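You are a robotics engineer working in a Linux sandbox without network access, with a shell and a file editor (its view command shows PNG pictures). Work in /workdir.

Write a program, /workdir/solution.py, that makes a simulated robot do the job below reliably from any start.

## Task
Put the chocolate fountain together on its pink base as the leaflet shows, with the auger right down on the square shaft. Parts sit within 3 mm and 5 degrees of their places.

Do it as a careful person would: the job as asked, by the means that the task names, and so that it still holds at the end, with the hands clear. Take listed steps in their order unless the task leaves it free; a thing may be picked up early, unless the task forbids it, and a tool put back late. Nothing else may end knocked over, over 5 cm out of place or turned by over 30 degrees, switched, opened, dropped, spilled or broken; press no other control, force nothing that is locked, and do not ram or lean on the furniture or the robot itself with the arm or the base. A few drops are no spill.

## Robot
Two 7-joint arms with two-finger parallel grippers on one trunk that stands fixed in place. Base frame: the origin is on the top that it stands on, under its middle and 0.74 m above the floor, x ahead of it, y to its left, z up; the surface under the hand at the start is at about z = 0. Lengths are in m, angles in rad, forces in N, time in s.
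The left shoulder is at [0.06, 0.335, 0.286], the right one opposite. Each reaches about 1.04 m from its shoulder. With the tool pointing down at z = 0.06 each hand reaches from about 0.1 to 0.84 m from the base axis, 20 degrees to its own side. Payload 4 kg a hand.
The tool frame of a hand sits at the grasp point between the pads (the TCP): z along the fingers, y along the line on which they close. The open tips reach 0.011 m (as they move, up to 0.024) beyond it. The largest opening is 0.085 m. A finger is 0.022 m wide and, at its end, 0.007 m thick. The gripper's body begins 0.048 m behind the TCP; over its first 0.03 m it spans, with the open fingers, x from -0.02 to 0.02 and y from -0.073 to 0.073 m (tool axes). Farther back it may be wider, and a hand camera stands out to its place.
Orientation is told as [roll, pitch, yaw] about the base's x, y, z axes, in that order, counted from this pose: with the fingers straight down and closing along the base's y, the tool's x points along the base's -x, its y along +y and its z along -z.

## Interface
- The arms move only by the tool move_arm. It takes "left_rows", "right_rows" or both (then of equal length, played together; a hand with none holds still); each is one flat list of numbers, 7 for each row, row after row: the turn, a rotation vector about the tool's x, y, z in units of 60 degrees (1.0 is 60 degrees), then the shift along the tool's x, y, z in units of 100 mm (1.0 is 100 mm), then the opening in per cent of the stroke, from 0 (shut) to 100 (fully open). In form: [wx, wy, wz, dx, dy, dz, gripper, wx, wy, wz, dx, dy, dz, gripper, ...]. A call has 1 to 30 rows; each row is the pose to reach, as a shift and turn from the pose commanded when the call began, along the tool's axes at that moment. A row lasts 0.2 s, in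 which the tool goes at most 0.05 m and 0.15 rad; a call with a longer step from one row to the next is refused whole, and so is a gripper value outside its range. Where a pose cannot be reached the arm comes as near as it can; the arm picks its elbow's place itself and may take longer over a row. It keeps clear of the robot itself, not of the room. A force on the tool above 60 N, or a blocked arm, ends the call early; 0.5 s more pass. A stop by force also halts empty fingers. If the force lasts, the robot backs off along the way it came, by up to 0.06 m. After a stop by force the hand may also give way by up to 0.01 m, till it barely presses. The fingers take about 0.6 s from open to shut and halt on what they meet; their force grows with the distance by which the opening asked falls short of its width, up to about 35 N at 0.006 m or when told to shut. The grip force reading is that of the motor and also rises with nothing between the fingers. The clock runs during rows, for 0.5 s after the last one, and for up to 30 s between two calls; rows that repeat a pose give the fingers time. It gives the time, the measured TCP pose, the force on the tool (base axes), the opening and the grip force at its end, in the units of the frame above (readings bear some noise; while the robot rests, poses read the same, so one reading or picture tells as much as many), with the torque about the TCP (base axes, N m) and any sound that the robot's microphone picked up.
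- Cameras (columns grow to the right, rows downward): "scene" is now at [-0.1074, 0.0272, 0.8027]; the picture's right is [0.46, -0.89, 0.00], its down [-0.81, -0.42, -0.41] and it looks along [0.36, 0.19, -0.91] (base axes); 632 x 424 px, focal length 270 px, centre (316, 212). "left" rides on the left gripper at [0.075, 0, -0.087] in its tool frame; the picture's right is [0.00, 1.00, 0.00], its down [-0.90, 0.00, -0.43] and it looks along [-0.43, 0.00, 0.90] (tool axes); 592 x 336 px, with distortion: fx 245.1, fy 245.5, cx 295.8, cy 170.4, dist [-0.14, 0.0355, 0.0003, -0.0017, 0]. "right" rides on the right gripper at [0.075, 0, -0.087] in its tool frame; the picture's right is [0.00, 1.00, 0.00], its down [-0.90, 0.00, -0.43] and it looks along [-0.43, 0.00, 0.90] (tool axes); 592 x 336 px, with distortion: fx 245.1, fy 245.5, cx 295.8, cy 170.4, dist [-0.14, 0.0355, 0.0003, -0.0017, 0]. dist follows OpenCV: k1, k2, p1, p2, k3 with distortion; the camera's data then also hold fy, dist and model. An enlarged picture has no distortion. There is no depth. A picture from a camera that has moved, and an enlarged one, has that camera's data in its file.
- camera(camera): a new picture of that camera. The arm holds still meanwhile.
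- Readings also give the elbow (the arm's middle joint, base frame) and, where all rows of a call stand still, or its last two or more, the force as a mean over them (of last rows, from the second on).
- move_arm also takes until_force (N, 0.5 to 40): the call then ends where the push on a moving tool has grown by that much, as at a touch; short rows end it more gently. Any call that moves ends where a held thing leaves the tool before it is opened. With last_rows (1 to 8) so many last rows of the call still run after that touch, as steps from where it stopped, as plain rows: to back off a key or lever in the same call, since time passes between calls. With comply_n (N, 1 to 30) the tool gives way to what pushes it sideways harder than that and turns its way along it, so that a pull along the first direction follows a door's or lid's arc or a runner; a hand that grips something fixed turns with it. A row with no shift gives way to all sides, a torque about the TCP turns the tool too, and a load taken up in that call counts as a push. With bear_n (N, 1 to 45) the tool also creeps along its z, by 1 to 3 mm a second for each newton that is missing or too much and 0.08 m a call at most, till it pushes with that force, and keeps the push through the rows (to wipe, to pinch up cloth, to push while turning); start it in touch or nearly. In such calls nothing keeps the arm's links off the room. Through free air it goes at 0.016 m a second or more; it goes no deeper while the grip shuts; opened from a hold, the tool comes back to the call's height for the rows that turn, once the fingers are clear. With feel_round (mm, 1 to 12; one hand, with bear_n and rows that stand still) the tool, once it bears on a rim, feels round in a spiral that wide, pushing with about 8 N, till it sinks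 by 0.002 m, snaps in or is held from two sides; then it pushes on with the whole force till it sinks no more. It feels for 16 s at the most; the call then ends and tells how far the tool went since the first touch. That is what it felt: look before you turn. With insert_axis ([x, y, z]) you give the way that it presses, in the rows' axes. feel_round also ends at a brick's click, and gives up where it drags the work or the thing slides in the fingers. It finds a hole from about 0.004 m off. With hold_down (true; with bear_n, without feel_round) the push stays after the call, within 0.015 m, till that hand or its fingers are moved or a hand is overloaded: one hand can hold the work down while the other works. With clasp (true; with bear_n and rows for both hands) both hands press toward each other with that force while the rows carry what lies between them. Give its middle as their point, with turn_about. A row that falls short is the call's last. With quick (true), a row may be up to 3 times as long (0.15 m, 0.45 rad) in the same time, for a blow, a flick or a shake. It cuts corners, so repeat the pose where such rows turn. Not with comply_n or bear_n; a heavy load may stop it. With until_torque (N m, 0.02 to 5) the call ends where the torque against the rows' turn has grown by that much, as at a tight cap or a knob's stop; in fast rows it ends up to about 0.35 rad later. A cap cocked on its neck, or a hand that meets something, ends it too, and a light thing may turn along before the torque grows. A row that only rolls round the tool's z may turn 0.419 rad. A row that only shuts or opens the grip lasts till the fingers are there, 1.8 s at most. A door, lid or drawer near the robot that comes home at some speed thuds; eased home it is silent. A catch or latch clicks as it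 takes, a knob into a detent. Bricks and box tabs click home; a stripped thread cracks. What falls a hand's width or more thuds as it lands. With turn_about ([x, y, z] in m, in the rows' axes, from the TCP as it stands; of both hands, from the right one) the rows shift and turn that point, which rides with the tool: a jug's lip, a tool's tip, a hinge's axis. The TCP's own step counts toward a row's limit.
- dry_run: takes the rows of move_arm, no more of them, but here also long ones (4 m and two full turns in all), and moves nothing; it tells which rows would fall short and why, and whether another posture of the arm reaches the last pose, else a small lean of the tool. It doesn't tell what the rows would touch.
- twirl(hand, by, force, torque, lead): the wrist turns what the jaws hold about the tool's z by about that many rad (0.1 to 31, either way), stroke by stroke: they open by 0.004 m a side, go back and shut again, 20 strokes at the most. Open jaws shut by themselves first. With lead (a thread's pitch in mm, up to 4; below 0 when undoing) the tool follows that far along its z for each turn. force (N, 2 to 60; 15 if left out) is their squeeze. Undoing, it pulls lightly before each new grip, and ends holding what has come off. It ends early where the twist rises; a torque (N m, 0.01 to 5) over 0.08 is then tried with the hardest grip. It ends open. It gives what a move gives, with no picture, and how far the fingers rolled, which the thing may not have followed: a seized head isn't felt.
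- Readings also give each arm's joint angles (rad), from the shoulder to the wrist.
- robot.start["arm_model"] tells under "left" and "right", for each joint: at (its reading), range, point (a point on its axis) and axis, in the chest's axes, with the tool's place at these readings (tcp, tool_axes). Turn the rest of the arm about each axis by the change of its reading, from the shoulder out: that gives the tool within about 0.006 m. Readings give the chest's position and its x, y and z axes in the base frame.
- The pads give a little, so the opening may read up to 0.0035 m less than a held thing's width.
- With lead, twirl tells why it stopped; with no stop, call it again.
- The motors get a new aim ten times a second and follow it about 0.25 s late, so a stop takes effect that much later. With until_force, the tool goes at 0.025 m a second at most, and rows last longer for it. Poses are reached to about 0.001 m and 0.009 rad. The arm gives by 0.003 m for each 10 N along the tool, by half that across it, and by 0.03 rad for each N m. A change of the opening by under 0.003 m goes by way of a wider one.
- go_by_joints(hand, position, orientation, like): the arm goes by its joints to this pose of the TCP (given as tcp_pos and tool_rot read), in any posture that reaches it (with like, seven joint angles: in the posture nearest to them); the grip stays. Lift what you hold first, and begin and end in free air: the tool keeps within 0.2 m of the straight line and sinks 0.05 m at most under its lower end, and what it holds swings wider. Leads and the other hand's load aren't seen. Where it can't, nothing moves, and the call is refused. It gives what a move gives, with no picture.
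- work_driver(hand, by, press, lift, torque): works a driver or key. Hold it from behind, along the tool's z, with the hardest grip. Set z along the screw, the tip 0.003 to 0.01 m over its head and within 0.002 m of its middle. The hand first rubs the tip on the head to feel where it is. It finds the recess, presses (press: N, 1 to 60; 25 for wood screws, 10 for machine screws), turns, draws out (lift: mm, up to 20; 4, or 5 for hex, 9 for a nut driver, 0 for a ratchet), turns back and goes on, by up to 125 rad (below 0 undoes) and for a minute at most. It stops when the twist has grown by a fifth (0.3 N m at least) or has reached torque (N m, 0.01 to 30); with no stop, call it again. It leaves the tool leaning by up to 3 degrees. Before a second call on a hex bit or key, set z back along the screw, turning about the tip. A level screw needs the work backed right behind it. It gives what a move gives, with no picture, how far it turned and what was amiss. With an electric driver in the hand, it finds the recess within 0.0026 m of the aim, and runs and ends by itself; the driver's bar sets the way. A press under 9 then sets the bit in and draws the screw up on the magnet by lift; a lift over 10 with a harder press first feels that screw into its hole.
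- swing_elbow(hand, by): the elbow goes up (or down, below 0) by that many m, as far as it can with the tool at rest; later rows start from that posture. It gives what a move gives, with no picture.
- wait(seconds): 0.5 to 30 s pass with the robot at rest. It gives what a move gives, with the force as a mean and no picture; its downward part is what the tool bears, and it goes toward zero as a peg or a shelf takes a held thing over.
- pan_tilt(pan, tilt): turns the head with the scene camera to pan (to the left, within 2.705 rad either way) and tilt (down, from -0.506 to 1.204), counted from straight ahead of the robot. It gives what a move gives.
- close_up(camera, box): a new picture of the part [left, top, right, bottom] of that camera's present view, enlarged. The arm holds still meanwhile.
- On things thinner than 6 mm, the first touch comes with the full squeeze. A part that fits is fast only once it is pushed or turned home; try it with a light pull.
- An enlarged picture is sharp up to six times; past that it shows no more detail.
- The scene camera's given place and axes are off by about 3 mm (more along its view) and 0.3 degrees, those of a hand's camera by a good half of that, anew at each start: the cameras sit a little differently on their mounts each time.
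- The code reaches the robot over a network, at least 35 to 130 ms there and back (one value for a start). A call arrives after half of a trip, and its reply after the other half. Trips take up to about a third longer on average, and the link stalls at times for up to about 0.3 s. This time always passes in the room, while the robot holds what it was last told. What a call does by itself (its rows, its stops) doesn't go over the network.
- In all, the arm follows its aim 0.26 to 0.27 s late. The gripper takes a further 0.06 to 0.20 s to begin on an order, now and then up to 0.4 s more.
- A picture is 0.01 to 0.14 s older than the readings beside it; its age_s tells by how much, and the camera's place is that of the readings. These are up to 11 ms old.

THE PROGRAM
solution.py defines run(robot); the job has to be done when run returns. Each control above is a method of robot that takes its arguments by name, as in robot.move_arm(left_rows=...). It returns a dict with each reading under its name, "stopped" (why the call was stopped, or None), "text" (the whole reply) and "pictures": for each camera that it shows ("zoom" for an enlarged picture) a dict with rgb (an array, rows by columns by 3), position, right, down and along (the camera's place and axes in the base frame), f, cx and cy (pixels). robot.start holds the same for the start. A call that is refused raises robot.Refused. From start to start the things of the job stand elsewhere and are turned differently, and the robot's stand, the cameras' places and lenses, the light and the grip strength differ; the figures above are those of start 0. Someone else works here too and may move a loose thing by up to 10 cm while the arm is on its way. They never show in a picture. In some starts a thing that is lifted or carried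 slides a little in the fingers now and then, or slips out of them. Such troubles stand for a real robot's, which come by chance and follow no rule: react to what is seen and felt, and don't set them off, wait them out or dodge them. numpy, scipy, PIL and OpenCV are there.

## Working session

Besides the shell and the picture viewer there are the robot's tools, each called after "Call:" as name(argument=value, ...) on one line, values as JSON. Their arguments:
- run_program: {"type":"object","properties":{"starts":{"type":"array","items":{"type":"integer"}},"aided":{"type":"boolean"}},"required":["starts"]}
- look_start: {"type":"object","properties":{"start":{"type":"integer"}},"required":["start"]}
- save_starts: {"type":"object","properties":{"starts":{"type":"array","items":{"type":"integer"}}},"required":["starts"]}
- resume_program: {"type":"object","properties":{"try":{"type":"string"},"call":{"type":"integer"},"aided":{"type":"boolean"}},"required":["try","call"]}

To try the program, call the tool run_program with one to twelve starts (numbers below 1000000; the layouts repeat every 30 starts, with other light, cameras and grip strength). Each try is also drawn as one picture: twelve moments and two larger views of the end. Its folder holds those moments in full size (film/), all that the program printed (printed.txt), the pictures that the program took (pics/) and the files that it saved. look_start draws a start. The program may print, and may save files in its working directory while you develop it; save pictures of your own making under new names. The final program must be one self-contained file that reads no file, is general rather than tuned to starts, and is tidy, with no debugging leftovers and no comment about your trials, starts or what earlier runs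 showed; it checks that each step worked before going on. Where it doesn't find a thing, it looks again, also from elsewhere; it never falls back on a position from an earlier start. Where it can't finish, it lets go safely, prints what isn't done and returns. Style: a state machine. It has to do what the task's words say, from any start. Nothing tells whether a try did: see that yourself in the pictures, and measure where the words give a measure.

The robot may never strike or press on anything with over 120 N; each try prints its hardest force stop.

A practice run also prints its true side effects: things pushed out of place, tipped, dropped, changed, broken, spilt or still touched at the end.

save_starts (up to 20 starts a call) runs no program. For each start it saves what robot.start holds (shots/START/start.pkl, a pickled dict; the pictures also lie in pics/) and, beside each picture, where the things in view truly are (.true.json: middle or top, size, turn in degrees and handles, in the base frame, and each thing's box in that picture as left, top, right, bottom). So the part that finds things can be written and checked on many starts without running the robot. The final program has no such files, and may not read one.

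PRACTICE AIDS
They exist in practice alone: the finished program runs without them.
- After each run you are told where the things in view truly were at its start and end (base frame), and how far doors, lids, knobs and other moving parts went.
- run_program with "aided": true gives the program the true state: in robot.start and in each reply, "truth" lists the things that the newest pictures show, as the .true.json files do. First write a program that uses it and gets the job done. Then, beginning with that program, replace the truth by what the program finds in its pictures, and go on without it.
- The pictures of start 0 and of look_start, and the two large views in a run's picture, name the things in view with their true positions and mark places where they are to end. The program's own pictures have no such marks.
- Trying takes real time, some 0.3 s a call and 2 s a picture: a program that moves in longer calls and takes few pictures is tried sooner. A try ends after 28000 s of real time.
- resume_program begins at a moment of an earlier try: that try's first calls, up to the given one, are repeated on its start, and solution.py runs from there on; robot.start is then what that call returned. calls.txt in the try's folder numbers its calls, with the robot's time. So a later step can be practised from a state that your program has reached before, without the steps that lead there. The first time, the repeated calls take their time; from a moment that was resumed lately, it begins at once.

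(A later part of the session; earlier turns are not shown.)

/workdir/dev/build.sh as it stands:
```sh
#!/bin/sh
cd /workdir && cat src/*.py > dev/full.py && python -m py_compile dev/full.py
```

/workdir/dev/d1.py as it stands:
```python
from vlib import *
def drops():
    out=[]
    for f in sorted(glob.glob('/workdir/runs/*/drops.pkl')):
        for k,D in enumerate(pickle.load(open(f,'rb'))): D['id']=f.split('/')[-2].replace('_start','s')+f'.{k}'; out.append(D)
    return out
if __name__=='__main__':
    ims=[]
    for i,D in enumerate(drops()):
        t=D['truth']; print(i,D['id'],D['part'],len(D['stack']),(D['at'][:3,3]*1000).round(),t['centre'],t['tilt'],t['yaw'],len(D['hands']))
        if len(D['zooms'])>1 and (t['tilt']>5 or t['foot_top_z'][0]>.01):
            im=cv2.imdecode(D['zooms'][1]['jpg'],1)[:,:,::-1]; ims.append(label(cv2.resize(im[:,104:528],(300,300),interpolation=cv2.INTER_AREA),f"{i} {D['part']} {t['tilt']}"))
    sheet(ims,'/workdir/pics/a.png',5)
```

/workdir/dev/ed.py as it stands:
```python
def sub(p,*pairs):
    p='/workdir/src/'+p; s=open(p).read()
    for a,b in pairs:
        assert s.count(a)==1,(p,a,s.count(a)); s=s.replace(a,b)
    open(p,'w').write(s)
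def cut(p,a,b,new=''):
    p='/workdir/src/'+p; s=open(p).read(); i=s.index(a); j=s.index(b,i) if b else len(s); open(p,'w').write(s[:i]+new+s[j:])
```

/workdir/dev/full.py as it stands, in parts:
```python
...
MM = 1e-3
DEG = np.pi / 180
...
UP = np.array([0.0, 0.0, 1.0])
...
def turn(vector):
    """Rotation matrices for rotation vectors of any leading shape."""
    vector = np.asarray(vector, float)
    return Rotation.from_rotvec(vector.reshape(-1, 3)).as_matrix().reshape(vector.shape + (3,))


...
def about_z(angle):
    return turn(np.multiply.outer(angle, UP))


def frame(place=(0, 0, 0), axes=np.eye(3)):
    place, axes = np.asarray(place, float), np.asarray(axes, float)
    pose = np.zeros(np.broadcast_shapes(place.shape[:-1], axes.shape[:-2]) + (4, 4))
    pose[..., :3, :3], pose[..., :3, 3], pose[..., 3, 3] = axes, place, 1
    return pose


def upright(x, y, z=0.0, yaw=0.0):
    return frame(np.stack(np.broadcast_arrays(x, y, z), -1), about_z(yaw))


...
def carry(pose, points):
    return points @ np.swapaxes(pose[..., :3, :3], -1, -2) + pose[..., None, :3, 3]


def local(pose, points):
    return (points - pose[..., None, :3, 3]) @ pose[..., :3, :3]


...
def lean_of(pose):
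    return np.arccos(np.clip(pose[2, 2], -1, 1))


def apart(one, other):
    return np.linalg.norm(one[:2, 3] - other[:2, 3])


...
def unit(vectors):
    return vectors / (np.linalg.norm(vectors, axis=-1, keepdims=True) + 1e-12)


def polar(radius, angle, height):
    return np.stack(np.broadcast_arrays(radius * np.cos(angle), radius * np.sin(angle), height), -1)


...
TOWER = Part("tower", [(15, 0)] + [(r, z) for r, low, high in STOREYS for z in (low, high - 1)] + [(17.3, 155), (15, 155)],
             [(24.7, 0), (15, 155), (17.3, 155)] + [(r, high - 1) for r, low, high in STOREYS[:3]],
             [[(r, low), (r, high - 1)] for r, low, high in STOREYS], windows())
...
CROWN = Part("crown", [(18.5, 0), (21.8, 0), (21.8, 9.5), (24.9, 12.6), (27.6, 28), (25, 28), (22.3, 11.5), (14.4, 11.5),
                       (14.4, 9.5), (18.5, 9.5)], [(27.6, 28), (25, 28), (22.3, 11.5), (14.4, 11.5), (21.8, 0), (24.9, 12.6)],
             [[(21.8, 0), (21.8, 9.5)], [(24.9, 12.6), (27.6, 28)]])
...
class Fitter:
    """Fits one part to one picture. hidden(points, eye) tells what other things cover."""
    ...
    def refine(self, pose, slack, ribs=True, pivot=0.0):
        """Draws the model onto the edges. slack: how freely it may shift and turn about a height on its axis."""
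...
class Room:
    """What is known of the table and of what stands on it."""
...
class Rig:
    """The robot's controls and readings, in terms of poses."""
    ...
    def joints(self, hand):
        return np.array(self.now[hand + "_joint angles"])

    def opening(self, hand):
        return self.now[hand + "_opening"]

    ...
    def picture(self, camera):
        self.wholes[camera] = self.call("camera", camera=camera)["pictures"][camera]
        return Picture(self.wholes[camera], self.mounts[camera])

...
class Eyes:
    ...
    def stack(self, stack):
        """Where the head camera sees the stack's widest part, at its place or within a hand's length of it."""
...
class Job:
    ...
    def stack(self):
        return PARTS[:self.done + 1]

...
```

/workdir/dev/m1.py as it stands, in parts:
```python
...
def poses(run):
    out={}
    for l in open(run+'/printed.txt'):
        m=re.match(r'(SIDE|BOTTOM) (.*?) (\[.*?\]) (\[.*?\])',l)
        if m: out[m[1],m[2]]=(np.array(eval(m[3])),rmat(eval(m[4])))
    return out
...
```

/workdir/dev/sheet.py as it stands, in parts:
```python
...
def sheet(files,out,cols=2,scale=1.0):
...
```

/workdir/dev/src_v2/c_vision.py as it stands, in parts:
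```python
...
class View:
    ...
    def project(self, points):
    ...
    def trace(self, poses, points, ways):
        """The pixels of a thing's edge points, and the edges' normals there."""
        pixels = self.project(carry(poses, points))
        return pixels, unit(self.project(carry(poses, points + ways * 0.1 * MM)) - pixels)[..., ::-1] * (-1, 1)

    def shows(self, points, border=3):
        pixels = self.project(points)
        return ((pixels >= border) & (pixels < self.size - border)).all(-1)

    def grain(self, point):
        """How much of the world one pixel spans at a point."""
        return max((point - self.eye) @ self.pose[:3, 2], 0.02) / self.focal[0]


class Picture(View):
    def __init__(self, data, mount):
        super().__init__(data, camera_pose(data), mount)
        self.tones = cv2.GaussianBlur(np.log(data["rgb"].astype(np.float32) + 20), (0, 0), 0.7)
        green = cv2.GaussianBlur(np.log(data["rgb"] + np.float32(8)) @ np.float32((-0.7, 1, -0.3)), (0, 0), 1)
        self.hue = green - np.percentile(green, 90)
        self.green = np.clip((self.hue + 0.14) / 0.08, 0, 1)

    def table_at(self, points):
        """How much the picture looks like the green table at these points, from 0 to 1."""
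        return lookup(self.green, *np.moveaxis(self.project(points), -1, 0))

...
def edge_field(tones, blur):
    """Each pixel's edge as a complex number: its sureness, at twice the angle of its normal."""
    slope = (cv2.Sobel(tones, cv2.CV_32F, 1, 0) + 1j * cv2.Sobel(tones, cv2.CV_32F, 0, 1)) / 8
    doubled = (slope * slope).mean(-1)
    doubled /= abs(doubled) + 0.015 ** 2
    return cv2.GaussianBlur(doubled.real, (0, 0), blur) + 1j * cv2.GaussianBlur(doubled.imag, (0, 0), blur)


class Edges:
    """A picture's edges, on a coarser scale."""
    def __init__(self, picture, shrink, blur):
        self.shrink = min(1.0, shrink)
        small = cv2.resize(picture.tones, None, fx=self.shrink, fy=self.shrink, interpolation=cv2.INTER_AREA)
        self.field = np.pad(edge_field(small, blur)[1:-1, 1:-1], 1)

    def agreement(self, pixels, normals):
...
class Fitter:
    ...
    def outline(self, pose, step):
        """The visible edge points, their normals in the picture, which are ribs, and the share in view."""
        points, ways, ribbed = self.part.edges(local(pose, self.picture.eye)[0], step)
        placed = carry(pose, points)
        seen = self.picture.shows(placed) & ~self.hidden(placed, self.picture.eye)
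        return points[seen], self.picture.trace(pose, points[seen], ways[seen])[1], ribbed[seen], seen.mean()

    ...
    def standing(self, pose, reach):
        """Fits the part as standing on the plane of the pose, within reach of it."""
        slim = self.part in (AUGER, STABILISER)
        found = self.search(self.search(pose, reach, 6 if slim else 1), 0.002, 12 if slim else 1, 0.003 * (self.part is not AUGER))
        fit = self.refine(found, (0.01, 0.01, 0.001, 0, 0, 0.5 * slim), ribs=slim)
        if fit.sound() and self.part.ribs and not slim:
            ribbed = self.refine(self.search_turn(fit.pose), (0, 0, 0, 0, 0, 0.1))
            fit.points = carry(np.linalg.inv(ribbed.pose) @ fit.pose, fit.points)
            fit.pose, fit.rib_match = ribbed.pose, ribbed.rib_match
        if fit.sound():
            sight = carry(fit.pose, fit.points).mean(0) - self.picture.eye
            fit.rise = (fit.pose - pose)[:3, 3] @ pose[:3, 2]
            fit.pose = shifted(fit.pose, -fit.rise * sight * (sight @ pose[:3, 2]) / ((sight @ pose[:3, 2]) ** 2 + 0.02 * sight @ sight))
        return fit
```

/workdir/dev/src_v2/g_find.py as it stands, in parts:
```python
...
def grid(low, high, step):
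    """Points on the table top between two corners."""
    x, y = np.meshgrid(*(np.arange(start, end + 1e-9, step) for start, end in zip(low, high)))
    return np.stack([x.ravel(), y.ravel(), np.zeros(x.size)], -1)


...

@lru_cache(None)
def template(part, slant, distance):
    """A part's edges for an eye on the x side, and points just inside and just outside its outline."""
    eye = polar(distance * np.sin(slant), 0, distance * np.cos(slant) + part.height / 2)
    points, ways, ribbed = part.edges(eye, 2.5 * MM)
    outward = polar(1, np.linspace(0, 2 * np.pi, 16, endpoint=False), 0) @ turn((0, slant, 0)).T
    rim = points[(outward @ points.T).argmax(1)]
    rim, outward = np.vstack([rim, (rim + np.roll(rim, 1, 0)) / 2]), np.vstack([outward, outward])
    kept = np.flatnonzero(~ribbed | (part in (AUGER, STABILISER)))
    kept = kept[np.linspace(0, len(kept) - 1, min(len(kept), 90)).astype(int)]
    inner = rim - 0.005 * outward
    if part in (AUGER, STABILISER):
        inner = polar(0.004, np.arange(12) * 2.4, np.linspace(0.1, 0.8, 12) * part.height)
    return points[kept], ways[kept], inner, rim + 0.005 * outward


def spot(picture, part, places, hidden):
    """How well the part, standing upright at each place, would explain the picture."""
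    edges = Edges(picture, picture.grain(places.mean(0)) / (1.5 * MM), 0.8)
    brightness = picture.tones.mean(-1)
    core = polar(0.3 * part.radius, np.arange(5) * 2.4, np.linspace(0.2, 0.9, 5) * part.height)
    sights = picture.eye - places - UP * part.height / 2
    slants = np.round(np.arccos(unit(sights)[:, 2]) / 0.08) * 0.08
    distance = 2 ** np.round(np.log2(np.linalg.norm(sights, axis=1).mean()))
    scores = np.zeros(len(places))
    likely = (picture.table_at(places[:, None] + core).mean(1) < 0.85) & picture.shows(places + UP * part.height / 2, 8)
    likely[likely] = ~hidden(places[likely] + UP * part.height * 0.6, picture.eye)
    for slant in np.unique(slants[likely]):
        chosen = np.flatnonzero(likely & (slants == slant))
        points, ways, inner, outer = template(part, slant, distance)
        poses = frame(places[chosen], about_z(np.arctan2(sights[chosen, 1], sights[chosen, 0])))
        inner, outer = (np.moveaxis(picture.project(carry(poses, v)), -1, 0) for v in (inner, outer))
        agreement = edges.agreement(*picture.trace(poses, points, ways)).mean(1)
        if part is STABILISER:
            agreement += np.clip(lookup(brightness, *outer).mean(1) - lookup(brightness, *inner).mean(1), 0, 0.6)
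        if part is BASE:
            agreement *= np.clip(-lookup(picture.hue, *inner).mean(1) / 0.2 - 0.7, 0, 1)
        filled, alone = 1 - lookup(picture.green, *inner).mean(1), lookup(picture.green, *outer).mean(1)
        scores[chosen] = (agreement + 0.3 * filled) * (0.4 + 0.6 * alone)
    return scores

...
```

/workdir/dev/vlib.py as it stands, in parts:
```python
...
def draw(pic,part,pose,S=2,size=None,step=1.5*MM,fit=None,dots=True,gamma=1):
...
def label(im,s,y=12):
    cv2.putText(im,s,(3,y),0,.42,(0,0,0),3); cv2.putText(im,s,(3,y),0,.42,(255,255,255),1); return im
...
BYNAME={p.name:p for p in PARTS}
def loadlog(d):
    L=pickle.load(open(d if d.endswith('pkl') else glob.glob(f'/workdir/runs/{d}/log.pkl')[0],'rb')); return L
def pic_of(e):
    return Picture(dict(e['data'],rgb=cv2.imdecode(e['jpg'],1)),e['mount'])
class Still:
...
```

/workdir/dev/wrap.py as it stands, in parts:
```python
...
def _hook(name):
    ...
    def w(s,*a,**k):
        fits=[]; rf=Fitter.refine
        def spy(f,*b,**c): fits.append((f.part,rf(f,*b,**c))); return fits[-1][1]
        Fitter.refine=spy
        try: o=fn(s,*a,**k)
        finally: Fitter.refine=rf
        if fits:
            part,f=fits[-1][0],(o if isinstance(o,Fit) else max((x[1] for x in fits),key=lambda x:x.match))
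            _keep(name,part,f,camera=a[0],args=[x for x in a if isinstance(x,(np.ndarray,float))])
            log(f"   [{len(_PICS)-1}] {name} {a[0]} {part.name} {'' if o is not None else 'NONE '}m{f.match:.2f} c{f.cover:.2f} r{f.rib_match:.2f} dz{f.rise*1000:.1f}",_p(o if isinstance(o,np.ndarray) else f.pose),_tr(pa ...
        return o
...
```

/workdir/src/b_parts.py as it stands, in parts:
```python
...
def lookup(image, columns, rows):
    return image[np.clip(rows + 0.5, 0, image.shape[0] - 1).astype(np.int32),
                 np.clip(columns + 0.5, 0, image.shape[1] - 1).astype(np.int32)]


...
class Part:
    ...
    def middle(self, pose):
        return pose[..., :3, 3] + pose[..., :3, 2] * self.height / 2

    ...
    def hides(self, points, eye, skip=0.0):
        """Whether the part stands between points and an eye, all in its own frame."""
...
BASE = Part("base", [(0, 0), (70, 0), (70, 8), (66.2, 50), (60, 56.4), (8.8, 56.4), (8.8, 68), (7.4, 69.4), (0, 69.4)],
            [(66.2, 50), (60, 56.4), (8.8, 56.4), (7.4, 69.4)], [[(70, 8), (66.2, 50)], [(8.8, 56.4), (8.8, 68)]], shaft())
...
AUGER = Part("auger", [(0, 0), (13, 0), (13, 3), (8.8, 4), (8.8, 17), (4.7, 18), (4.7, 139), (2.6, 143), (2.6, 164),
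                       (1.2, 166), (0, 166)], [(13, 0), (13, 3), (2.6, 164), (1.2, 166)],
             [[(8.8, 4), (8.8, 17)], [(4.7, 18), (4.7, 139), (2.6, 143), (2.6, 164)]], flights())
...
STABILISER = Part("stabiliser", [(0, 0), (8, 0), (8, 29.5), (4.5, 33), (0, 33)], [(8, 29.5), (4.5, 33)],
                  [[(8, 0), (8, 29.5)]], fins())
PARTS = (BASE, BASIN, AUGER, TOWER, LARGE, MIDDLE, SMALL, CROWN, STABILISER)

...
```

View /workdir/pics/a.png

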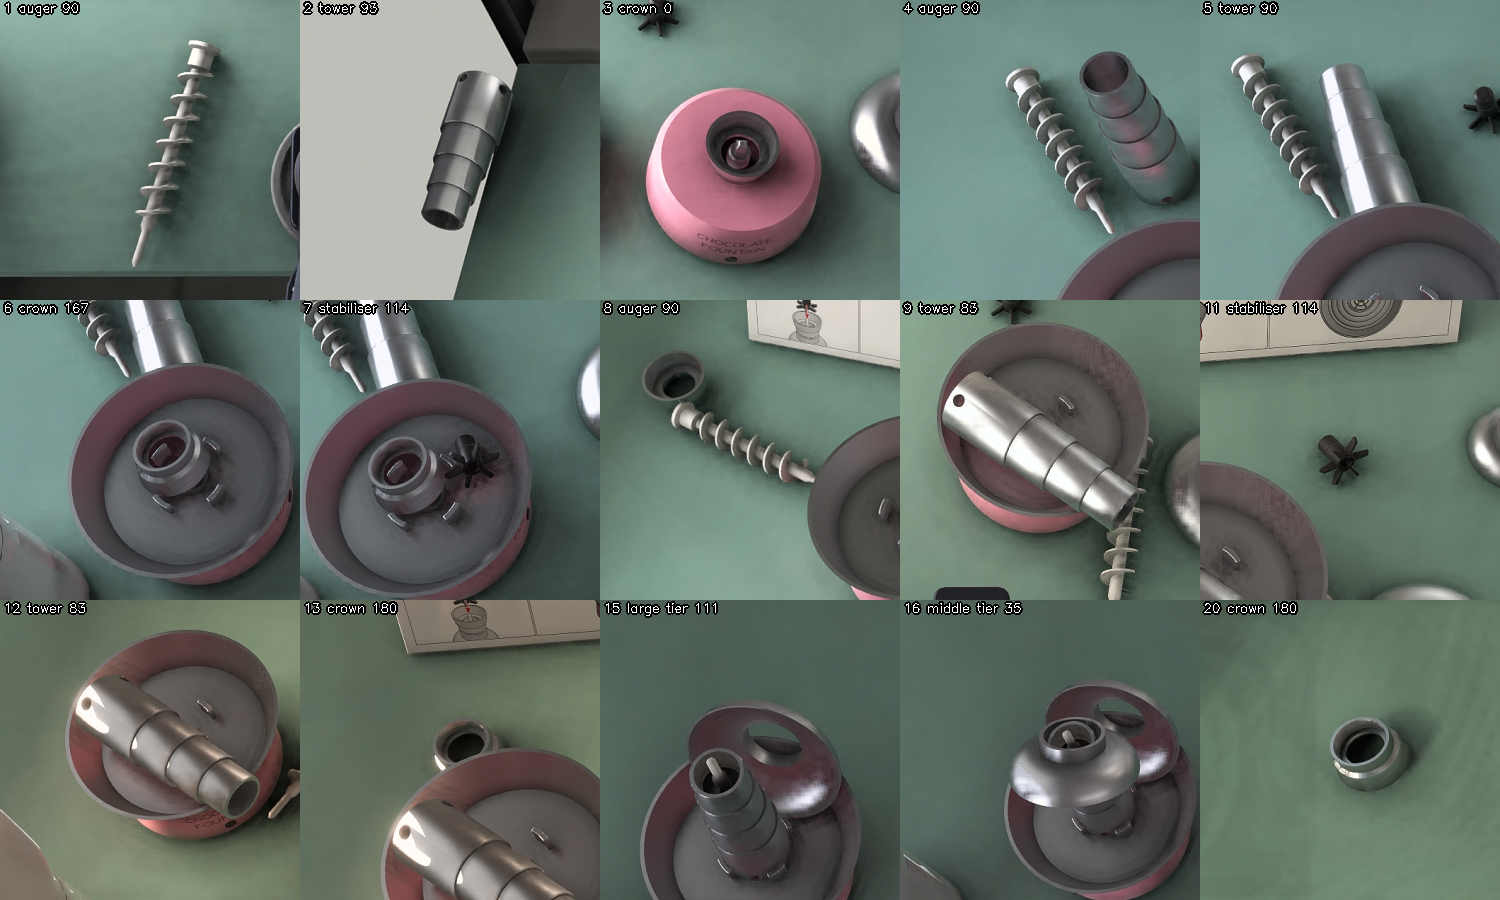

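```bash
cd /workdir && cp -r src dev/src_v3
cd dev && python - <<'E'
from ed import *
cut('g_find.py','@lru_cache(None)\ndef template',None,'''@lru_cache(None)
def template(part, slant, spin, distance):
    """A part's edges for an eye on the x side, and points just inside and just outside its outline."""
    points, ways, ribbed = part.edges(polar(distance * np.sin(slant), spin, distance * np.cos(slant) + part.height / 2), 2.5 * MM)
    points, ways = points @ about_z(spin), ways @ about_z(spin)
    outward = polar(1, np.linspace(0, 2 * np.pi, 16, endpoint=False), 0) @ turn((0, slant, 0)).T
    rim = points[(outward @ points.T).argmax(1)]
    rim, outward = np.vstack([rim, (rim + np.roll(rim, 1, 0)) / 2]), np.vstack([outward, outward])
    kept = [np.flatnonzero(~ribbed)] + [np.flatnonzero(ribbed)] * (part in SLIM)
    kept = np.concatenate([some[np.linspace(0, len(some) - 1, min(len(some), 90 // len(kept))).astype(int)] for some in kept])
    inner = polar(0.004, np.arange(12) * 2.4, np.linspace(0.1, 0.8, 12) * part.height) if part in SLIM else rim - 0.005 * outward
    return points[kept], ways[kept], inner, rim + 0.005 * outward


def spot(picture, part, poses, grain=1.5 * MM):
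    """How well the part would explain the picture in each of some poses."""
    middles, scores = part.middle(poses), np.zeros(len(poses))
    edges = Edges(picture, picture.grain(middles.mean(0)) / grain, 0.8)
    brightness = picture.tones.mean(-1)
    sights = ((picture.eye - middles)[:, None] @ poses[:, :3, :3])[:, 0]
    distance = 2 ** np.round(np.log2(np.linalg.norm(sights, axis=1).mean()))
    spins = np.arctan2(sights[:, 1], sights[:, 0])
    aspects = 6 * np.rint(np.arccos(unit(sights)[:, 2]) / 0.08) + (np.rint(6 * spins / part.period) % 6 if part in SLIM else 0)
    for aspect in np.unique(aspects):
        points, ways, inner, outer = template(part, aspect // 6 * 0.08, aspect % 6 * part.period / 6, distance)
        alike = np.flatnonzero(aspects == aspect)
        for chosen in np.array_split(alike, len(alike) // 500 + 1):
            facing = poses[chosen] @ upright(0, 0, 0, spins[chosen])
            within, without = (np.moveaxis(picture.project(carry(facing, v)), -1, 0) for v in (inner, outer))
            agreement = edges.agreement(*picture.trace(facing, points, ways)).mean(1)
            if part is STABILISER:
                agreement += np.clip(lookup(brightness, *without).mean(1) - lookup(brightness, *within).mean(1), 0, 0.6)
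            if part is BASE:
                agreement *= np.clip(-lookup(picture.hue, *within).mean(1) / 0.2 - 0.7, 0, 1)
            filled, alone = 1 - lookup(picture.green, *within).mean(1), lookup(picture.green, *without).mean(1)
            scores[chosen] = (agreement + 0.3 * filled) * (0.4 + 0.6 * alone)
    return scores


def peaks(part, poses, scores, count, spacing=0.025):
    """The best poses that differ from each other by some spacing, with their scores."""
    scores, found = scores.copy(), []
    marks = np.hstack([part.middle(poses), poses[:, :3, 2] * max(part.radius, part.height / 2)])
    while len(found) < count and scores.max() > 0:
        best = scores.argmax()
        found.append((scores[best], poses[best]))
        scores[np.linalg.norm(marks - marks[best], axis=1) < spacing] = 0
    return found


''')
sub('b_parts.py',("PARTS = (BASE,","SLIM = (AUGER, STABILISER)\nPARTS = (BASE,"))
sub('c_vision.py',("slim = self.part in (AUGER, STABILISER)","slim = self.part in SLIM"))
E
sh build.sh; cat > d2.py <<'E'
from d1 import *
rng=np.random.default_rng(0)
def room_of(D):
    r=Room(); r.leaflet=D['leaflet']; r.ends=D['ends']; r.far=D['far']; r.poses={BYNAME[n]:T for n,T in D['room'].items() if T[0,3]<1.5}; return r
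def placed(part,middles,axes): return frame(middles-axes[...,2]*part.height/2,axes)
def depth(part,axes): # middle above lowest point
    c=part.skin_rz; return -(np.outer(axes[:,2,2],c[:,1]-part.height/2)-np.outer(np.sqrt(np.clip(1-axes[:,2,2]**2,0,1)),c[:,0])).min(1)
for p in PARTS: p.skin_rz=np.unique(np.stack([np.hypot(*p.skin.T[:2]),p.skin[:,2]],1).round(5),axis=0)
def draws(pic,part,room,n,zone):
    leans=np.where(rng.random(n)<(.2 if zone else .7),rng.choice((0,78,90,90,90,114,180),n)*DEG,np.arccos(rng.uniform(-1,1,n)))
    axes=Rotation.from_euler('ZYZ',np.stack([rng.uniform(0,7,n),leans,rng.uniform(0,7,n)],1)).as_matrix()
    if zone:
        m=room.poses[BASE][:3,3]+polar(.1*rng.random(n)**.7,rng.uniform(0,2*np.pi,n),.056+depth(part,axes)+rng.uniform(0,ZTOP,n))
    else:
        P=grid((0,room.ends[0]),(room.far,room.ends[1]),.003); P=P[room.distance(P+.01*UP)>.005]+UP*min(part.radius,part.height/2)
        P=P[pic.shows(P,8)]; P=P[pic.table_at(P[:,None]+polar(.5*part.radius,np.arange(5)*1.26,0)).mean(1)<.7]; P=P[~room.hides(P,pic.eye)]
        if not len(P): return np.zeros((0,4,4))
        m=P[rng.integers(len(P),size=n)]+rng.normal(0,.001,(n,3)); s=pic.eye-m; m=m+s*((depth(part,axes)-m[:,2])/s[:,2])[:,None]
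    return placed(part,m,axes)
def jitter(pic,part,poses,n,spread,deep):
    P=np.repeat(poses,n,0); k=rng.random((len(P),1))**.7; k[::n]=0; m=part.middle(P)
    m=m+k*(rng.normal(0,spread,m.shape)+unit(pic.eye-m)*rng.normal(0,deep,(len(m),1)))
    size=max(part.radius,part.height/2); sight=unit(pic.eye-m)
    w=k*(rng.normal(0,spread/part.radius*.6,m.shape)); w-=sight*(w*sight).sum(1,keepdims=True); w+=k*sight*rng.normal(0,spread/size,(len(m),1))
    return placed(part,m,turn(w)@P[:,:3,:3]@about_z(k[:,0]*rng.normal(0,part.period*spread/.012,len(m))))
def hunt(pic,part,poses,deep=3,grains=((.004,60,150),(.0025,30,200),(.0015,12,300),(.001,4,0))):
    for g,keep,n in grains:
        sc=spot(pic,part,poses,g); top=np.argsort(-sc)[:4000]; F=peaks(part,poses[top],sc[top],keep,.008); poses=np.array([f[1] for f in F])
        if n: poses=jitter(pic,part,poses,n,g,deep*g)
    return F
def err(part,pose,t):
    l=lean_of(pose)/DEG; m=part.middle(pose); return f"d{(m-t['centre'])*1000} l{l:.0f}/{t['tilt']}"
np.set_printoptions(precision=0)
if __name__=='__main__':
  ims=[]; DS=drops()
  for i in map(int,sys.argv[1:]):
    D=DS[i]; part=BYNAME[D['part']]; room=room_of(D); pic=pic_of(D['zooms'][0]); t=D['truth']; ZTOP={1:.03,2:.04,3:.04}.get(len(D['stack']),.16)
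    t0=time.time(); print(i,part.name,t['centre'])
    for zone in (0,1):
        P=draws(pic,part,room,80000,zone)
        if not len(P): continue
        F=hunt(pic,part,P)
        print('   zone',zone,f'{time.time()-t0:.0f}s',' | '.join(f'{s:.2f} {err(part,T,t)}' for s,T in F[:3]))
E
python d2.py 1 3 4 5 6 7 8 9 11 12 13 15 16 17 20
```

```text
1 auger [0.025, 0.128, 0.013]
   zone 0 17s 0.60 d[12. -4.  0.] l84/90 | 0.60 d[10. -7. 11.] l86/90 | 0.58 d[ 8. -9. 20.] l82/90
   zone 1 24s 0.58 d[ 289. -176.  132.] l148/90 | 0.58 d[ 302. -184.  115.] l146/90 | 0.58 d[ 297. -185.  122.] l146/90
3 crown [0.243, -0.106, 0.07]
   zone 0 6s 0.74 d[ 188. -250.  -15.] l158/0 | 0.74 d[ 194. -254.  -23.] l158/0 | 0.73 d[ 201. -257.  -32.] l153/0
   zone 1 12s 0.63 d[ 23. -10.  17.] l61/0 | 0.63 d[ 29. -13.   6.] l61/0 | 0.63 d[35. -9. -0.] l61/0
4 auger [0.321, 0.324, 0.013]
   zone 0 6s 0.66 d[33. 17. 49.] l133/90 | 0.66 d[29. 14. 54.] l142/90 | 0.66 d[20.  7. 66.] l134/90
   zone 1 11s 0.72 d[ -81. -108.  171.] l173/90 | 0.72 d[ -76. -108.  161.] l176/90 | 0.72 d[ -72. -102.  151.] l174/90
5 tower [0.3, 0.256, 0.026]
   zone 0 6s 0.61 d[ -64. -214.   55.] l128/90 | 0.61 d[ -68. -214.   66.] l128/90 | 0.61 d[ -59. -214.   48.] l127/90
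   zone 1 11s 0.56 d[-159.  -63.   81.] l88/90 | 0.55 d[-163.  -66.   86.] l87/90 | 0.55 d[-160.  -65.   78.] l85/90
6 crown [0.159, 0.215, 0.08]
   zone 0 6s 0.60 d[ 40. 280. -56.] l69/167 | 0.60 d[ 45. 291. -70.] l69/167 | 0.59 d[ 42. 297. -62.] l67/167
   zone 1 11s 0.69 d[99.  6. 11.] l92/167 | 0.68 d[107.  12. -10.] l92/167 | 0.68 d[89.  1. 31.] l93/167
7 stabiliser [0.176, 0.17, 0.073]
   zone 0 8s 0.98 d[ -89. -149.  -52.] l179/114 | 0.94 d[ -88. -149.  -62.] l176/114 | 0.94 d[ -88. -198.  -88.] l163/114
   zone 1 14s 0.80 d[-25.  78.  55.] l117/114 | 0.79 d[-26.  71.  71.] l118/114 | 0.78 d[-22.  74.  62.] l118/114
8 auger [0.399, 0.281, 0.013]
   zone 0 6s 0.73 d[18. 56. 30.] l141/90 | 0.64 d[-47. -33.  68.] l145/90 | 0.64 d[21. 59. 23.] l137/90
   zone 1 12s 0.72 d[-95. -80. 126.] l147/90 | 0.72 d[-80. -72.  99.] l147/90 | 0.72 d[-87. -77. 117.] l146/90
9 tower [0.176, -0.052, 0.105]
   zone 0 6s 0.98 d[ 141. -226.  -29.] l149/83 | 0.97 d[ 151. -232.  -47.] l149/83 | 0.97 d[ 133. -237.  -21.] l146/83
   zone 1 12s 0.61 d[  9.   1. -16.] l94/83 | 0.57 d[ 7.  2. -9.] l97/83 | 0.55 d[ 5.  2. -1.] l93/83
11 stabiliser [0.346, -0.168, 0.013]
   zone 0 6s 1.53 d[-2.  1.  5.] l116/114 | 1.50 d[-6.  2. 13.] l115/114 | 1.47 d[ 3. -2. -6.] l118/114
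   zone 1 12s 0.92 d[-166.  185.  124.] l168/114 | 0.91 d[-160.  186.  109.] l167/114 | 0.90 d[-152.  187.   85.] l168/114
12 tower [0.213, 0.262, 0.104]
   zone 0 6s 0.76 d[ 50. 403. -59.] l128/83 | 0.75 d[ 45. 396. -48.] l131/83 | 0.75 d[ 46. 399. -53.] l127/83
   zone 1 12s 0.55 d[ 10. -15.   4.] l59/83 | 0.55 d[  9. -19.   7.] l56/83 | 0.55 d[-7. -7. 16.] l101/83
13 crown [0.369, 0.34, 0.014]
   zone 0 6s 0.69 d[-175.  190.   25.] l68/180 | 0.68 d[-169.  202.    8.] l67/180 | 0.67 d[-171.  197.   13.] l68/180
   zone 1 12s 0.63 d[-206.  -98.   74.] l108/180 | 0.61 d[-205.  -64.  112.] l82/180 | 0.61 d[-201.  -61.  105.] l82/180
15 large tier [0.213, 0.14, 0.111]
   zone 0 6s 0.81 d[ 294. -344. -121.] l7/111 | 0.78 d[ 288. -343. -113.] l7/111 | 0.78 d[ 289. -338. -121.] l2/111
   zone 1 12s 0.63 d[ 8.  1. -8.] l115/111 | 0.63 d[-125.  -32.   -9.] l106/111 | 0.63 d[-123.  -35.  -18.] l105/111
16 middle tier [0.149, 0.153, 0.201]
   zone 0 6s 0.60 d[-126.  156. -135.] l98/35 | 0.58 d[ -87.  141. -170.] l105/35 | 0.58 d[-125.  160. -144.] l96/35
   zone 1 12s 0.64 d[ 67. -10. -50.] l64/35 | 0.63 d[ 24. -31.  25.] l65/35 | 0.63 d[ 30. -29.  15.] l64/35
17 tower [0.378, 0.231, 0.078]
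   zone 0 6s 0.86 d[-130.   90.   13.] l139/0 | 0.85 d[-114.  105.  -16.] l143/0 | 0.85 d[-109.  111.  -28.] l143/0
   zone 1 11s 0.61 d[-157. -220.   27.] l83/0 | 0.60 d[-161. -224.   19.] l84/0 | 0.59 d[-157. -220.   18.] l93/0
20 crown [0.39, 0.405, 0.014]
   zone 0 6s 0.96 d[ 11.   9. -12.] l58/180 | 0.96 d[ 23.  21. -32.] l175/180 | 0.95 d[-1. -0.  2.] l159/180
   zone 1 11s 0.64 d[-203. -275.   91.] l111/180 | 0.63 d[-201. -273.   83.] l110/180 | 0.62 d[-207. -277.  100.] l110/180
```

```bash
cd /workdir/dev && python - <<'E'
from ed import *
sub('c_vision.py',("""        self.green = np.clip((self.hue + 0.14) / 0.08, 0, 1)
""","""        self.green = np.clip((self.hue + 0.14) / 0.08, 0, 1)
        self.novel = np.ones_like(green)
"""),("""        small = cv2.resize(picture.tones, None, fx=self.shrink, fy=self.shrink, interpolation=cv2.INTER_AREA)
        self.field = np.pad(edge_field(small, blur)[1:-1, 1:-1], 1)
""","""        tones, novel = (cv2.resize(image, None, fx=self.shrink, fy=self.shrink, interpolation=cv2.INTER_AREA)
                        for image in (picture.tones, picture.novel))
        self.field = np.pad((edge_field(tones, blur) * novel ** 2)[1:-1, 1:-1], 1)
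"""))
E
sh build.sh; cat > d3.py <<'E'
from d2 import *
import d2
L0=loadlog('024_start0')
def rig_of(D,e):
    L=loadlog(D['id'].split('.')[0].replace('s','_start')); r=Still(L,e); now=r.start; r.start=L['start']; rig=Rig(r); rig.now.update(now); return rig
def explain(pic,room,rig,stack):
    known=np.ones(pic.green.shape,np.uint8)
    def fill(im,points,v=1): cv2.fillConvexPoly(im,cv2.convexHull(np.clip(pic.project(points),-5000,5000).astype(np.int32)),v)
    fill(known,np.array([(x,y,0) for x in(-.02,room.far) for y in room.ends]),0)
    for p in stack: fill(known,carry(room.poses[p],p.skin),0)
    fill(known,carry(room.leaflet,room.LEAFLET))
    for p,T in room.poses.items():
        if p not in stack: fill(known,carry(T,p.skin))
    balls=[arm.balls(rig.joints(h),rig.opening(h)) for h,arm in rig.arms.items()]+[(arm.foot+np.outer((0.03,0.1,0.17,0.24),UP),np.full(4,0.058)) for arm in rig.arms.values()]+[(np.outer((0,.06,.12),UP),np.full(3,.065))]
    for c,r in zip(*map(np.concatenate,zip(*balls))):
        if pic.shows(c,-200): cv2.circle(known,pic.project(c).astype(int).tolist(),int(r/pic.grain(c)),1,-1)
    g=pic.grain(room.poses[BASE][:3,3]); known=cv2.dilate(known,np.ones((int(.006/g)|1,)*2))
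    lines=np.zeros_like(known); area=np.zeros_like(known)
    for p in stack:
        T=room.poses[p]; pts=carry(T,p.edges(local(T,pic.eye)[0],g)[0]); pts=pts[~room.hides(pts,pic.eye,(p,))&pic.shows(pts)]
        px=np.rint(pic.project(pts)).astype(int); lines[px[:,1],px[:,0]]=1; fill(area,carry(T,p.skin))
    lines=cv2.dilate(lines,np.ones((int(.003/g)|1,)*2))
    pic.novel=np.float32(1-(known|lines)); pic.blob=(1-pic.green)*(1-(known|cv2.dilate(area,np.ones((5,5))))); pic.green[(known|area)>0]=.5
RESTS={AUGER:(0,90),TOWER:(0,91,180),CROWN:(0,78,180),STABILISER:(0,114,180)}
def table(pic,part,room):
    P=grid((0,room.ends[0]),(room.far,room.ends[1]),.003); h=min(part.radius,part.height/2); P=P+UP*h; P=P[pic.shows(P,8)]
    P=P[lookup(pic.blob,*np.moveaxis(pic.project(P[:,None]+polar(.6*part.radius,np.arange(5)*1.26,0)),-1,0)).mean(1)>.25]
    out=[]
    for lean in RESTS.get(part,(0,180)):
        n=len(P)*(1+int(600*part.height*np.sin(lean*DEG)**2)); n=min(n,60000); m=P[np.arange(n)%max(1,len(P))]
        axes=Rotation.from_euler('ZYZ',np.stack([rng.uniform(0,7,n),np.full(n,lean*DEG),rng.uniform(0,7,n)],1)).as_matrix().reshape(-1,3,3)
        s=pic.eye-m; out.append(placed(part,m+s*((depth(part,axes)-m[:,2])/s[:,2])[:,None],axes))
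    return np.concatenate(out),len(P)
def flat(pic,part,poses,n,g,deep):
    P=np.repeat(poses,n,0); k=rng.random(len(P))**.7; k[::n]=0; m=part.middle(P)+k[:,None]*rng.normal(0,g,(len(P),3))*(1,1,0)
    return placed(part,m,about_z(k*rng.normal(0,g/(part.height/2),len(P)))@P[:,:3,:3]@about_z(k*rng.normal(0,part.period*g/.008,len(m))))
def hunt(pic,part,poses,jit,deep=3,grains=((.003,60,150),(.002,30,200),(.0012,12,300),(.001,4,0))):
    for g,keep,n in grains:
        sc=spot(pic,part,poses,g); top=np.argsort(-sc)[:4000]; F=peaks(part,poses[top],sc[top],keep,.012); poses=np.array([f[1] for f in F])
        if n: poses=jit(pic,part,poses,n,g,deep*g)
    return F
if __name__=='__main__':
  ims=[]; DS=drops()
  for i in map(int,sys.argv[1:]):
    D=DS[i]; part=BYNAME[D['part']]; room=room_of(D); e=D['zooms'][0]; pic=pic_of(e); t=D['truth']; d2.ZTOP={1:.03,2:.04,3:.04}.get(len(D['stack']),.16); stack=[BYNAME[n] for n in D['stack']]
    t0=time.time(); explain(pic,room,rig_of(D,e),stack); P,n=table(pic,part,room); print(i,part.name,t['centre'],n,len(P))
    im=pic.rgb[:,:,::-1]*(.4+.6*pic.novel[...,None]); im[...,2]+=80*pic.blob; im=np.clip(im,0,255).astype(np.uint8); ims.append(label(cv2.resize(im,None,fx=.6,fy=.6),str(i)))
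    for zone in (0,1):
        if zone: P=draws(pic,part,room,80000,1)
        if not len(P): continue
        F=hunt(pic,part,P,jitter if zone else flat)
        print('   zone',zone,f'{time.time()-t0:.0f}s',' | '.join(f'{s:.2f} {err(part,T,t)}' for s,T in F[:3]))
  sheet(ims,'/workdir/pics/a.png',4)
E
python d3.py 1 3 4 5 6 7 8 9 11 12 13 15 16 17 20
```

```text
1 auger [0.025, 0.128, 0.013] 937 60937
   zone 0 9s 0.53 d[-1. -0.  0.] l90/90 | 0.52 d[15. -4.  0.] l90/90 | 0.49 d[ 8. -2.  0.] l90/90
   zone 1 17s 0.65 d[ 291. -179.  126.] l148/90 | 0.62 d[ 294. -181.  129.] l32/90 | 0.60 d[ 280. -180.  149.] l147/90
3 crown [0.243, -0.106, 0.07] 938 17822
   zone 0 2s 0.51 d[-42. 101. -46.] l78/0 | 0.50 d[-30. 106. -46.] l78/0 | 0.49 d[-32.  91. -46.] l78/0
   zone 1 7s 0.68 d[ 2. -1. -3.] l6/0 | 0.67 d[-6.  1. 11.] l2/0 | 0.67 d[-11.   3.  22.] l2/0
4 auger [0.321, 0.324, 0.013] 594 59994
   zone 0 4s 0.68 d[5. 1. 0.] l90/90 | 0.61 d[33. 22.  0.] l90/90 | 0.57 d[10.  5.  0.] l90/90
   zone 1 9s 0.79 d[-91. -73. 130.] l147/90 | 0.75 d[-104.  -83.  155.] l148/90 | 0.66 d[-100.  -76.  145.] l147/90
5 tower [0.3, 0.256, 0.026] 1088 62176
   zone 0 4s 0.53 d[ 2.  1. -3.] l91/90 | 0.48 d[-13.  -8.  52.] l0/90 | 0.44 d[-4.  3. -3.] l91/90
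   zone 1 10s 0.51 d[-53. -34. 119.] l5/90 | 0.48 d[-63. -40. 137.] l6/90 | 0.47 d[-48. -35. 102.] l48/90
6 crown [0.159, 0.215, 0.08] 202 3838
   zone 0 2s 0.49 d[ -81. -216.  -56.] l78/167 | 0.44 d[125.   7. -56.] l78/167 | 0.43 d[119.  -5. -56.] l78/167
   zone 1 6s 0.58 d[-86. -57.  35.] l104/167 | 0.58 d[-49. -83.  16.] l101/167 | 0.56 d[-76. -79.  51.] l103/167
7 stabiliser [0.176, 0.17, 0.073] 237 4503
   zone 0 2s 0.88 d[111. 123. -56.] l180/114 | 0.79 d[113. 122. -58.] l114/114 | 0.79 d[116. 129. -56.] l0/114
   zone 1 8s 0.78 d[-22. -18.  30.] l154/114 | 0.75 d[-28. -18.  52.] l102/114 | 0.75 d[-24. -16.  39.] l101/114
8 auger [0.399, 0.281, 0.013] 907 60907
   zone 0 3s 0.50 d[3. 4. 0.] l90/90 | 0.47 d[21. 41.  0.] l90/90 | 0.47 d[11. 28.  0.] l90/90
   zone 1 8s 0.77 d[-83. -75. 108.] l146/90 | 0.76 d[-95. -82. 129.] l146/90 | 0.75 d[-102.  -85.  139.] l146/90
9 tower [0.176, -0.052, 0.105] 406 38570
   zone 0 3s 0.33 d[ 345. -218.  -82.] l91/83 | 0.31 d[ 346. -218.  -82.] l91/83 | 0.29 d[ 358. -221.  -82.] l91/83
   zone 1 7s 0.53 d[-57.   6.  71.] l158/83 | 0.52 d[-54.   6.  56.] l158/83 | 0.50 d[-67.   8.  88.] l161/83
11 stabiliser [0.346, -0.168, 0.013] 537 10203
   zone 0 2s 1.51 d[0. 0. 2.] l114/114 | 1.19 d[ -2. -11.   2.] l114/114 | 1.13 d[-1. -6.  4.] l0/114
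   zone 1 5s 0.90 d[-151.  183.   64.] l112/114 | 0.90 d[-159.  182.   82.] l111/114 | 0.89 d[-174.  173.   91.] l108/114
12 tower [0.213, 0.262, 0.104] 676 61352
   zone 0 4s 0.29 d[ 48. -98. -81.] l91/83 | 0.27 d[ 29. -74. -81.] l91/83 | 0.27 d[ 49. -95. -81.] l91/83
   zone 1 7s 0.45 d[ -5. -40.  42.] l110/83 | 0.44 d[ 8.  8. -7.] l92/83 | 0.43 d[ 12.  12. -18.] l95/83
13 crown [0.369, 0.34, 0.014] 882 16758
   zone 0 2s 0.47 d[-134. -158.   10.] l78/180 | 0.45 d[-161. -161.   10.] l78/180 | 0.44 d[-3. -3. 10.] l78/180
   zone 1 11s 0.57 d[-212. -129.   90.] l111/180 | 0.57 d[-207. -126.   79.] l111/180 | 0.56 d[-203. -121.   66.] l108/180
15 large tier [0.213, 0.14, 0.111] 352 704
   zone 0 1s 0.34 d[ 28.  35. -94.] l180/111 | 0.33 d[ 42.  17. -94.] l0/111 | 0.32 d[ 56.  35. -93.] l0/111
   zone 1 5s 0.67 d[ 2. -4. 31.] l62/111 | 0.66 d[ 0. -2.  6.] l109/111 | 0.65 d[13.  5.  7.] l62/111
16 middle tier [0.149, 0.153, 0.201] 25 50
   zone 0 1s 0.20 d[ -77. -152. -185.] l0/35 | 0.19 d[ -71. -166. -185.] l0/35 | 0.17 d[  35.  295. -185.] l0/35
   zone 1 4s 0.56 d[-57. -56. -91.] l103/35 | 0.56 d[-85. -31. -43.] l100/35 | 0.55 d[-59. -58. -76.] l103/35
17 tower [0.378, 0.231, 0.078] 541 51395
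   zone 0 3s 0.52 d[-1. -0. -1.] l0/0 | 0.48 d[-18.  -8.  -0.] l0/0 | 0.39 d[25. 12. -0.] l0/0
   zone 1 7s 0.38 d[-246. -236.   84.] l157/0 | 0.37 d[-248. -237.   64.] l165/0 | 0.37 d[-221. -201.   97.] l162/0
20 crown [0.39, 0.405, 0.014] 305 5795
   zone 0 1s 0.90 d[3. 4. 0.] l180/180 | 0.85 d[-2. -1. 10.] l78/180 | 0.72 d[-8. -2. 10.] l78/180
   zone 1 5s 0.60 d[-197. -274.   76.] l111/180 | 0.58 d[-200. -284.   84.] l110/180 | 0.58 d[-194. -286.   72.] l112/180
```

View /workdir/pics/a.png

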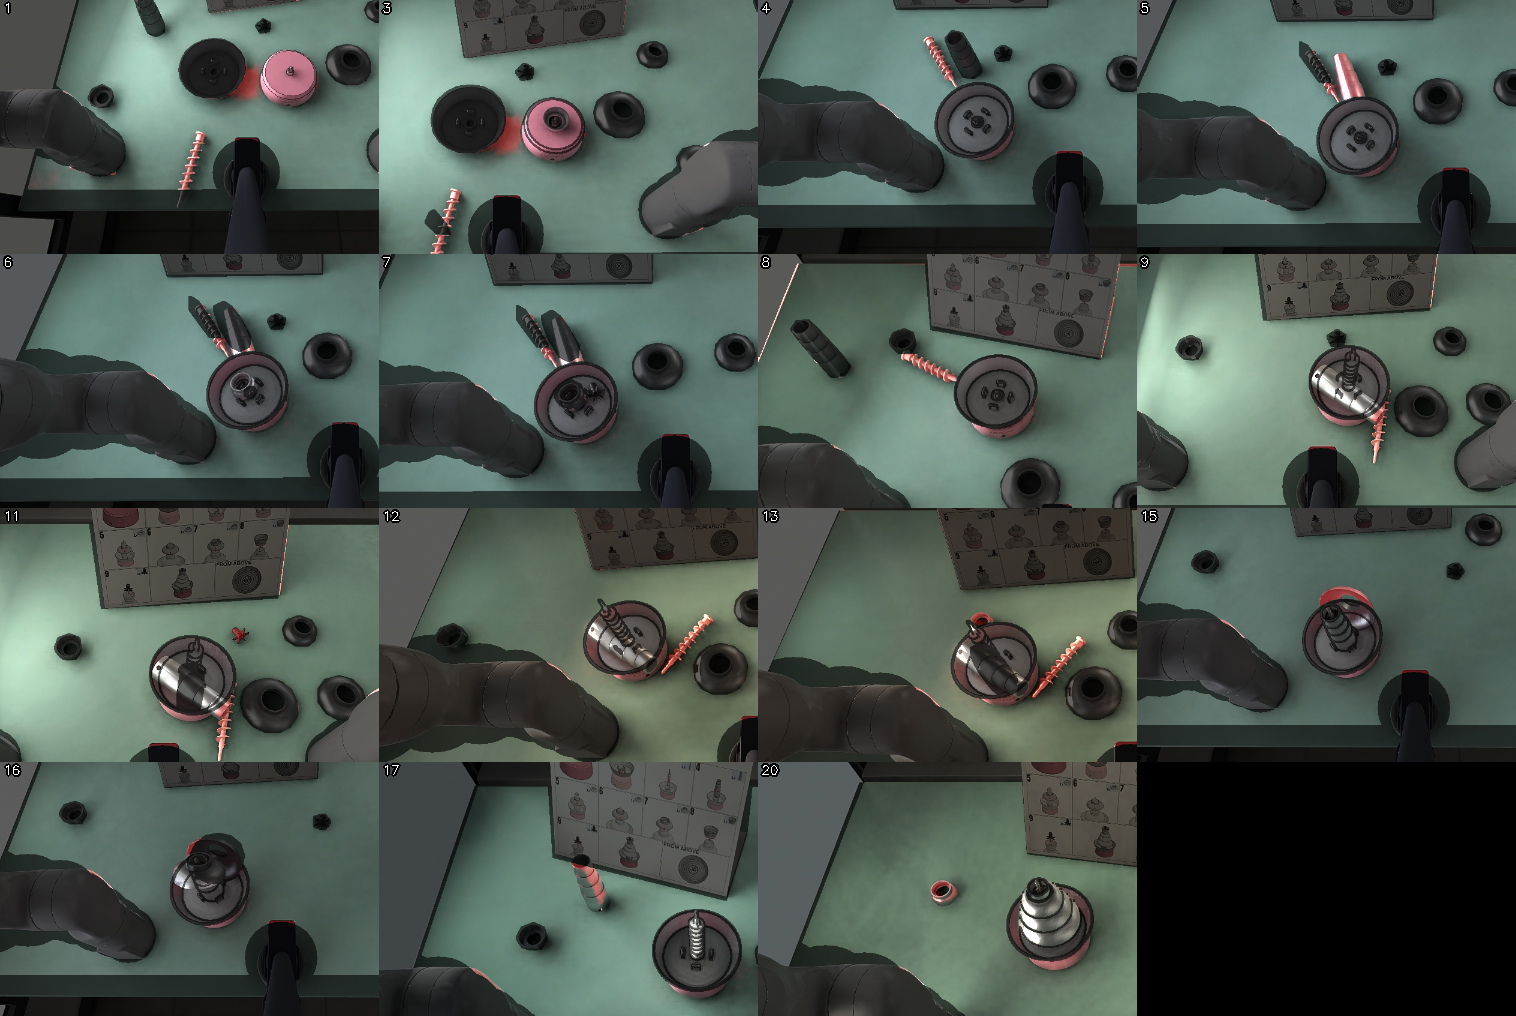

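```bash
cd /workdir/dev && cat > d4.py <<'E'
from d3 import *
def iso(part,poses,n,g):
    P=np.repeat(poses,n,0); k=rng.random((len(P),1))**.7; k[::n]=0; m=part.middle(P); size=max(part.radius,part.height/2)
    return placed(part,m+k*rng.normal(0,g,m.shape),turn(k*rng.normal(0,g/size,m.shape))@P[:,:3,:3]@about_z(k[:,0]*rng.normal(0,part.period*g/.016,len(m))))
def best(part,poses,sc,keep,sp):
    top=np.argsort(-sc)[:5000]; return peaks(part,poses[top],sc[top],keep,sp)
def joint(pics,part,poses,N=100):
    pool=[]
    for pic in pics:
        some=poses[rng.random(len(poses))<.5]
        P=np.array([f[1] for f in best(part,some,spot(pic,part,some,.0035),N,.015)]); pool.append(jitter(pic,part,P,60,.003,.02))
    poses=np.concatenate(pool)
    for g,keep,n in ((.003,80,100),(.0025,50,120),(.002,25,150),(.0012,10,200),(.001,4,0)):
        F=best(part,poses,np.mean([spot(pic,part,poses,g) for pic in pics],0),keep,.012); poses=np.array([f[1] for f in F])
        if n: poses=iso(part,poses,n,1.5*g)
    return F
if __name__=='__main__':
  ims=[]; DS=drops()
  for i in map(int,sys.argv[1:]):
    D=DS[i]; part=BYNAME[D['part']]; room=room_of(D); t=D['truth']; d2.ZTOP={1:.03,2:.04,3:.04}.get(len(D['stack']),.16); stack=[BYNAME[n] for n in D['stack']]
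    if i in(9,12): stack=stack[:2]; del room.poses[AUGER]
    for p in list(room.poses):
        if p not in stack and apart(room.poses[p],room.poses[BASE])<.1: del room.poses[p]
    pics=[]; t0=time.time()
    for e in [D['zooms'][1]]+D['hands'][1:]:
        pic=pic_of(e); explain(pic,room,rig_of(D,e),stack); pic.green[:]=.5; pics.append(pic)
    F=joint(pics,part,draws(None,part,room,120000,1))
    print(i,part.name,f'{time.time()-t0:.0f}s',' | '.join(f'{s:.2f} {err(part,T,t)}' for s,T in F[:3]))
    for pic in pics:
        f=Fitter(pic,part,F[0][1],lambda p,e:room.hides(p,e)).refine(F[0][1],(.01,.01,.01,.1,.1,.5*(part in SLIM)),part in SLIM,part.height/2); print(f'      m{f.match:.2f} c{f.cover:.2f}',err(part,f.pose,t))
        ims.append(label(draw(pic,part,F[0][1],size=240,gamma=1.3),str(i)))
  sheet(ims,'/workdir/pics/a.png',6)
E
python d4.py 3 6 7 9 12 15 16
```

```text
3 crown 13s 0.70 d[-1. -0.  2.] l3/0 | 0.65 d[-2. -1. -3.] l170/0 | 0.62 d[ 1. -5. -7.] l16/0
      m0.73 c1.00 d[-4. -0.  7.] l2/0
      m0.61 c1.00 d[-0. -0.  3.] l3/0
      m0.87 c1.00 d[-2. -0.  3.] l1/0
6 crown 11s 0.53 d[ 1. -0. -1.] l170/167 | 0.47 d[ 0.  1. -6.] l28/167 | 0.47 d[ 1.  2. -4.] l157/167
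      m0.72 c0.99 d[-3. -3.  8.] l167/167
      m0.76 c0.99 d[ 0. -1.  2.] l167/167
      m0.68 c0.98 d[ 1. -2.  2.] l168/167
7 stabiliser 19s 0.71 d[-8. 47. 10.] l116/114 | 0.69 d[-1. -3.  4.] l114/114 | 0.69 d[-12.  41.  22.] l120/114
      m0.18 c1.00 d[-9. 48. 10.] l115/114
      m0.33 c1.00 d[-9. 45. 15.] l116/114
      m0.11 c0.21 d[-8. 47. 10.] l116/114
9 tower 14s 0.34 d[1. 2. 3.] l92/83 | 0.32 d[ 10.  -1. -21.] l95/83 | 0.32 d[  7.   1. -11.] l102/83
      m0.37 c1.00 d[0. 2. 7.] l94/83
      m0.37 c1.00 d[1. 0. 0.] l91/83
      m0.19 c1.00 d[1. 1. 1.] l92/83
12 tower 11s 0.39 d[0. 0. 5.] l88/83 | 0.29 d[ 25. -43.   2.] l179/83 | 0.29 d[52.  3. -3.] l135/83
      m0.27 c1.00 d[ 3.  3. -2.] l88/83
      m0.49 c1.00 d[1. 1. 2.] l88/83
      m0.41 c1.00 d[0. 0. 4.] l88/83
15 large tier 15s 0.42 d[  9.   2. -11.] l113/111 | 0.42 d[ 0. -1.  4.] l114/111 | 0.39 d[ 5. -5. -2.] l108/111
      m0.40 c0.78 d[ 7.  1. -4.] l111/111
      m0.23 c0.85 d[  8.   2. -15.] l112/111
      m0.36 c0.74 d[ 8.  2. -9.] l113/111
16 middle tier 13s 0.40 d[ 0. -0.  2.] l33/35 | 0.37 d[ 60. -19. -51.] l69/35 | 0.37 d[ 64. -21. -67.] l78/35
      m0.51 c0.96 d[-5. -4. 13.] l36/35
      m0.56 c0.92 d[ 1. -2.  4.] l36/35
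      m0.34 c0.90 d[3. 2. 4.] l36/35
```

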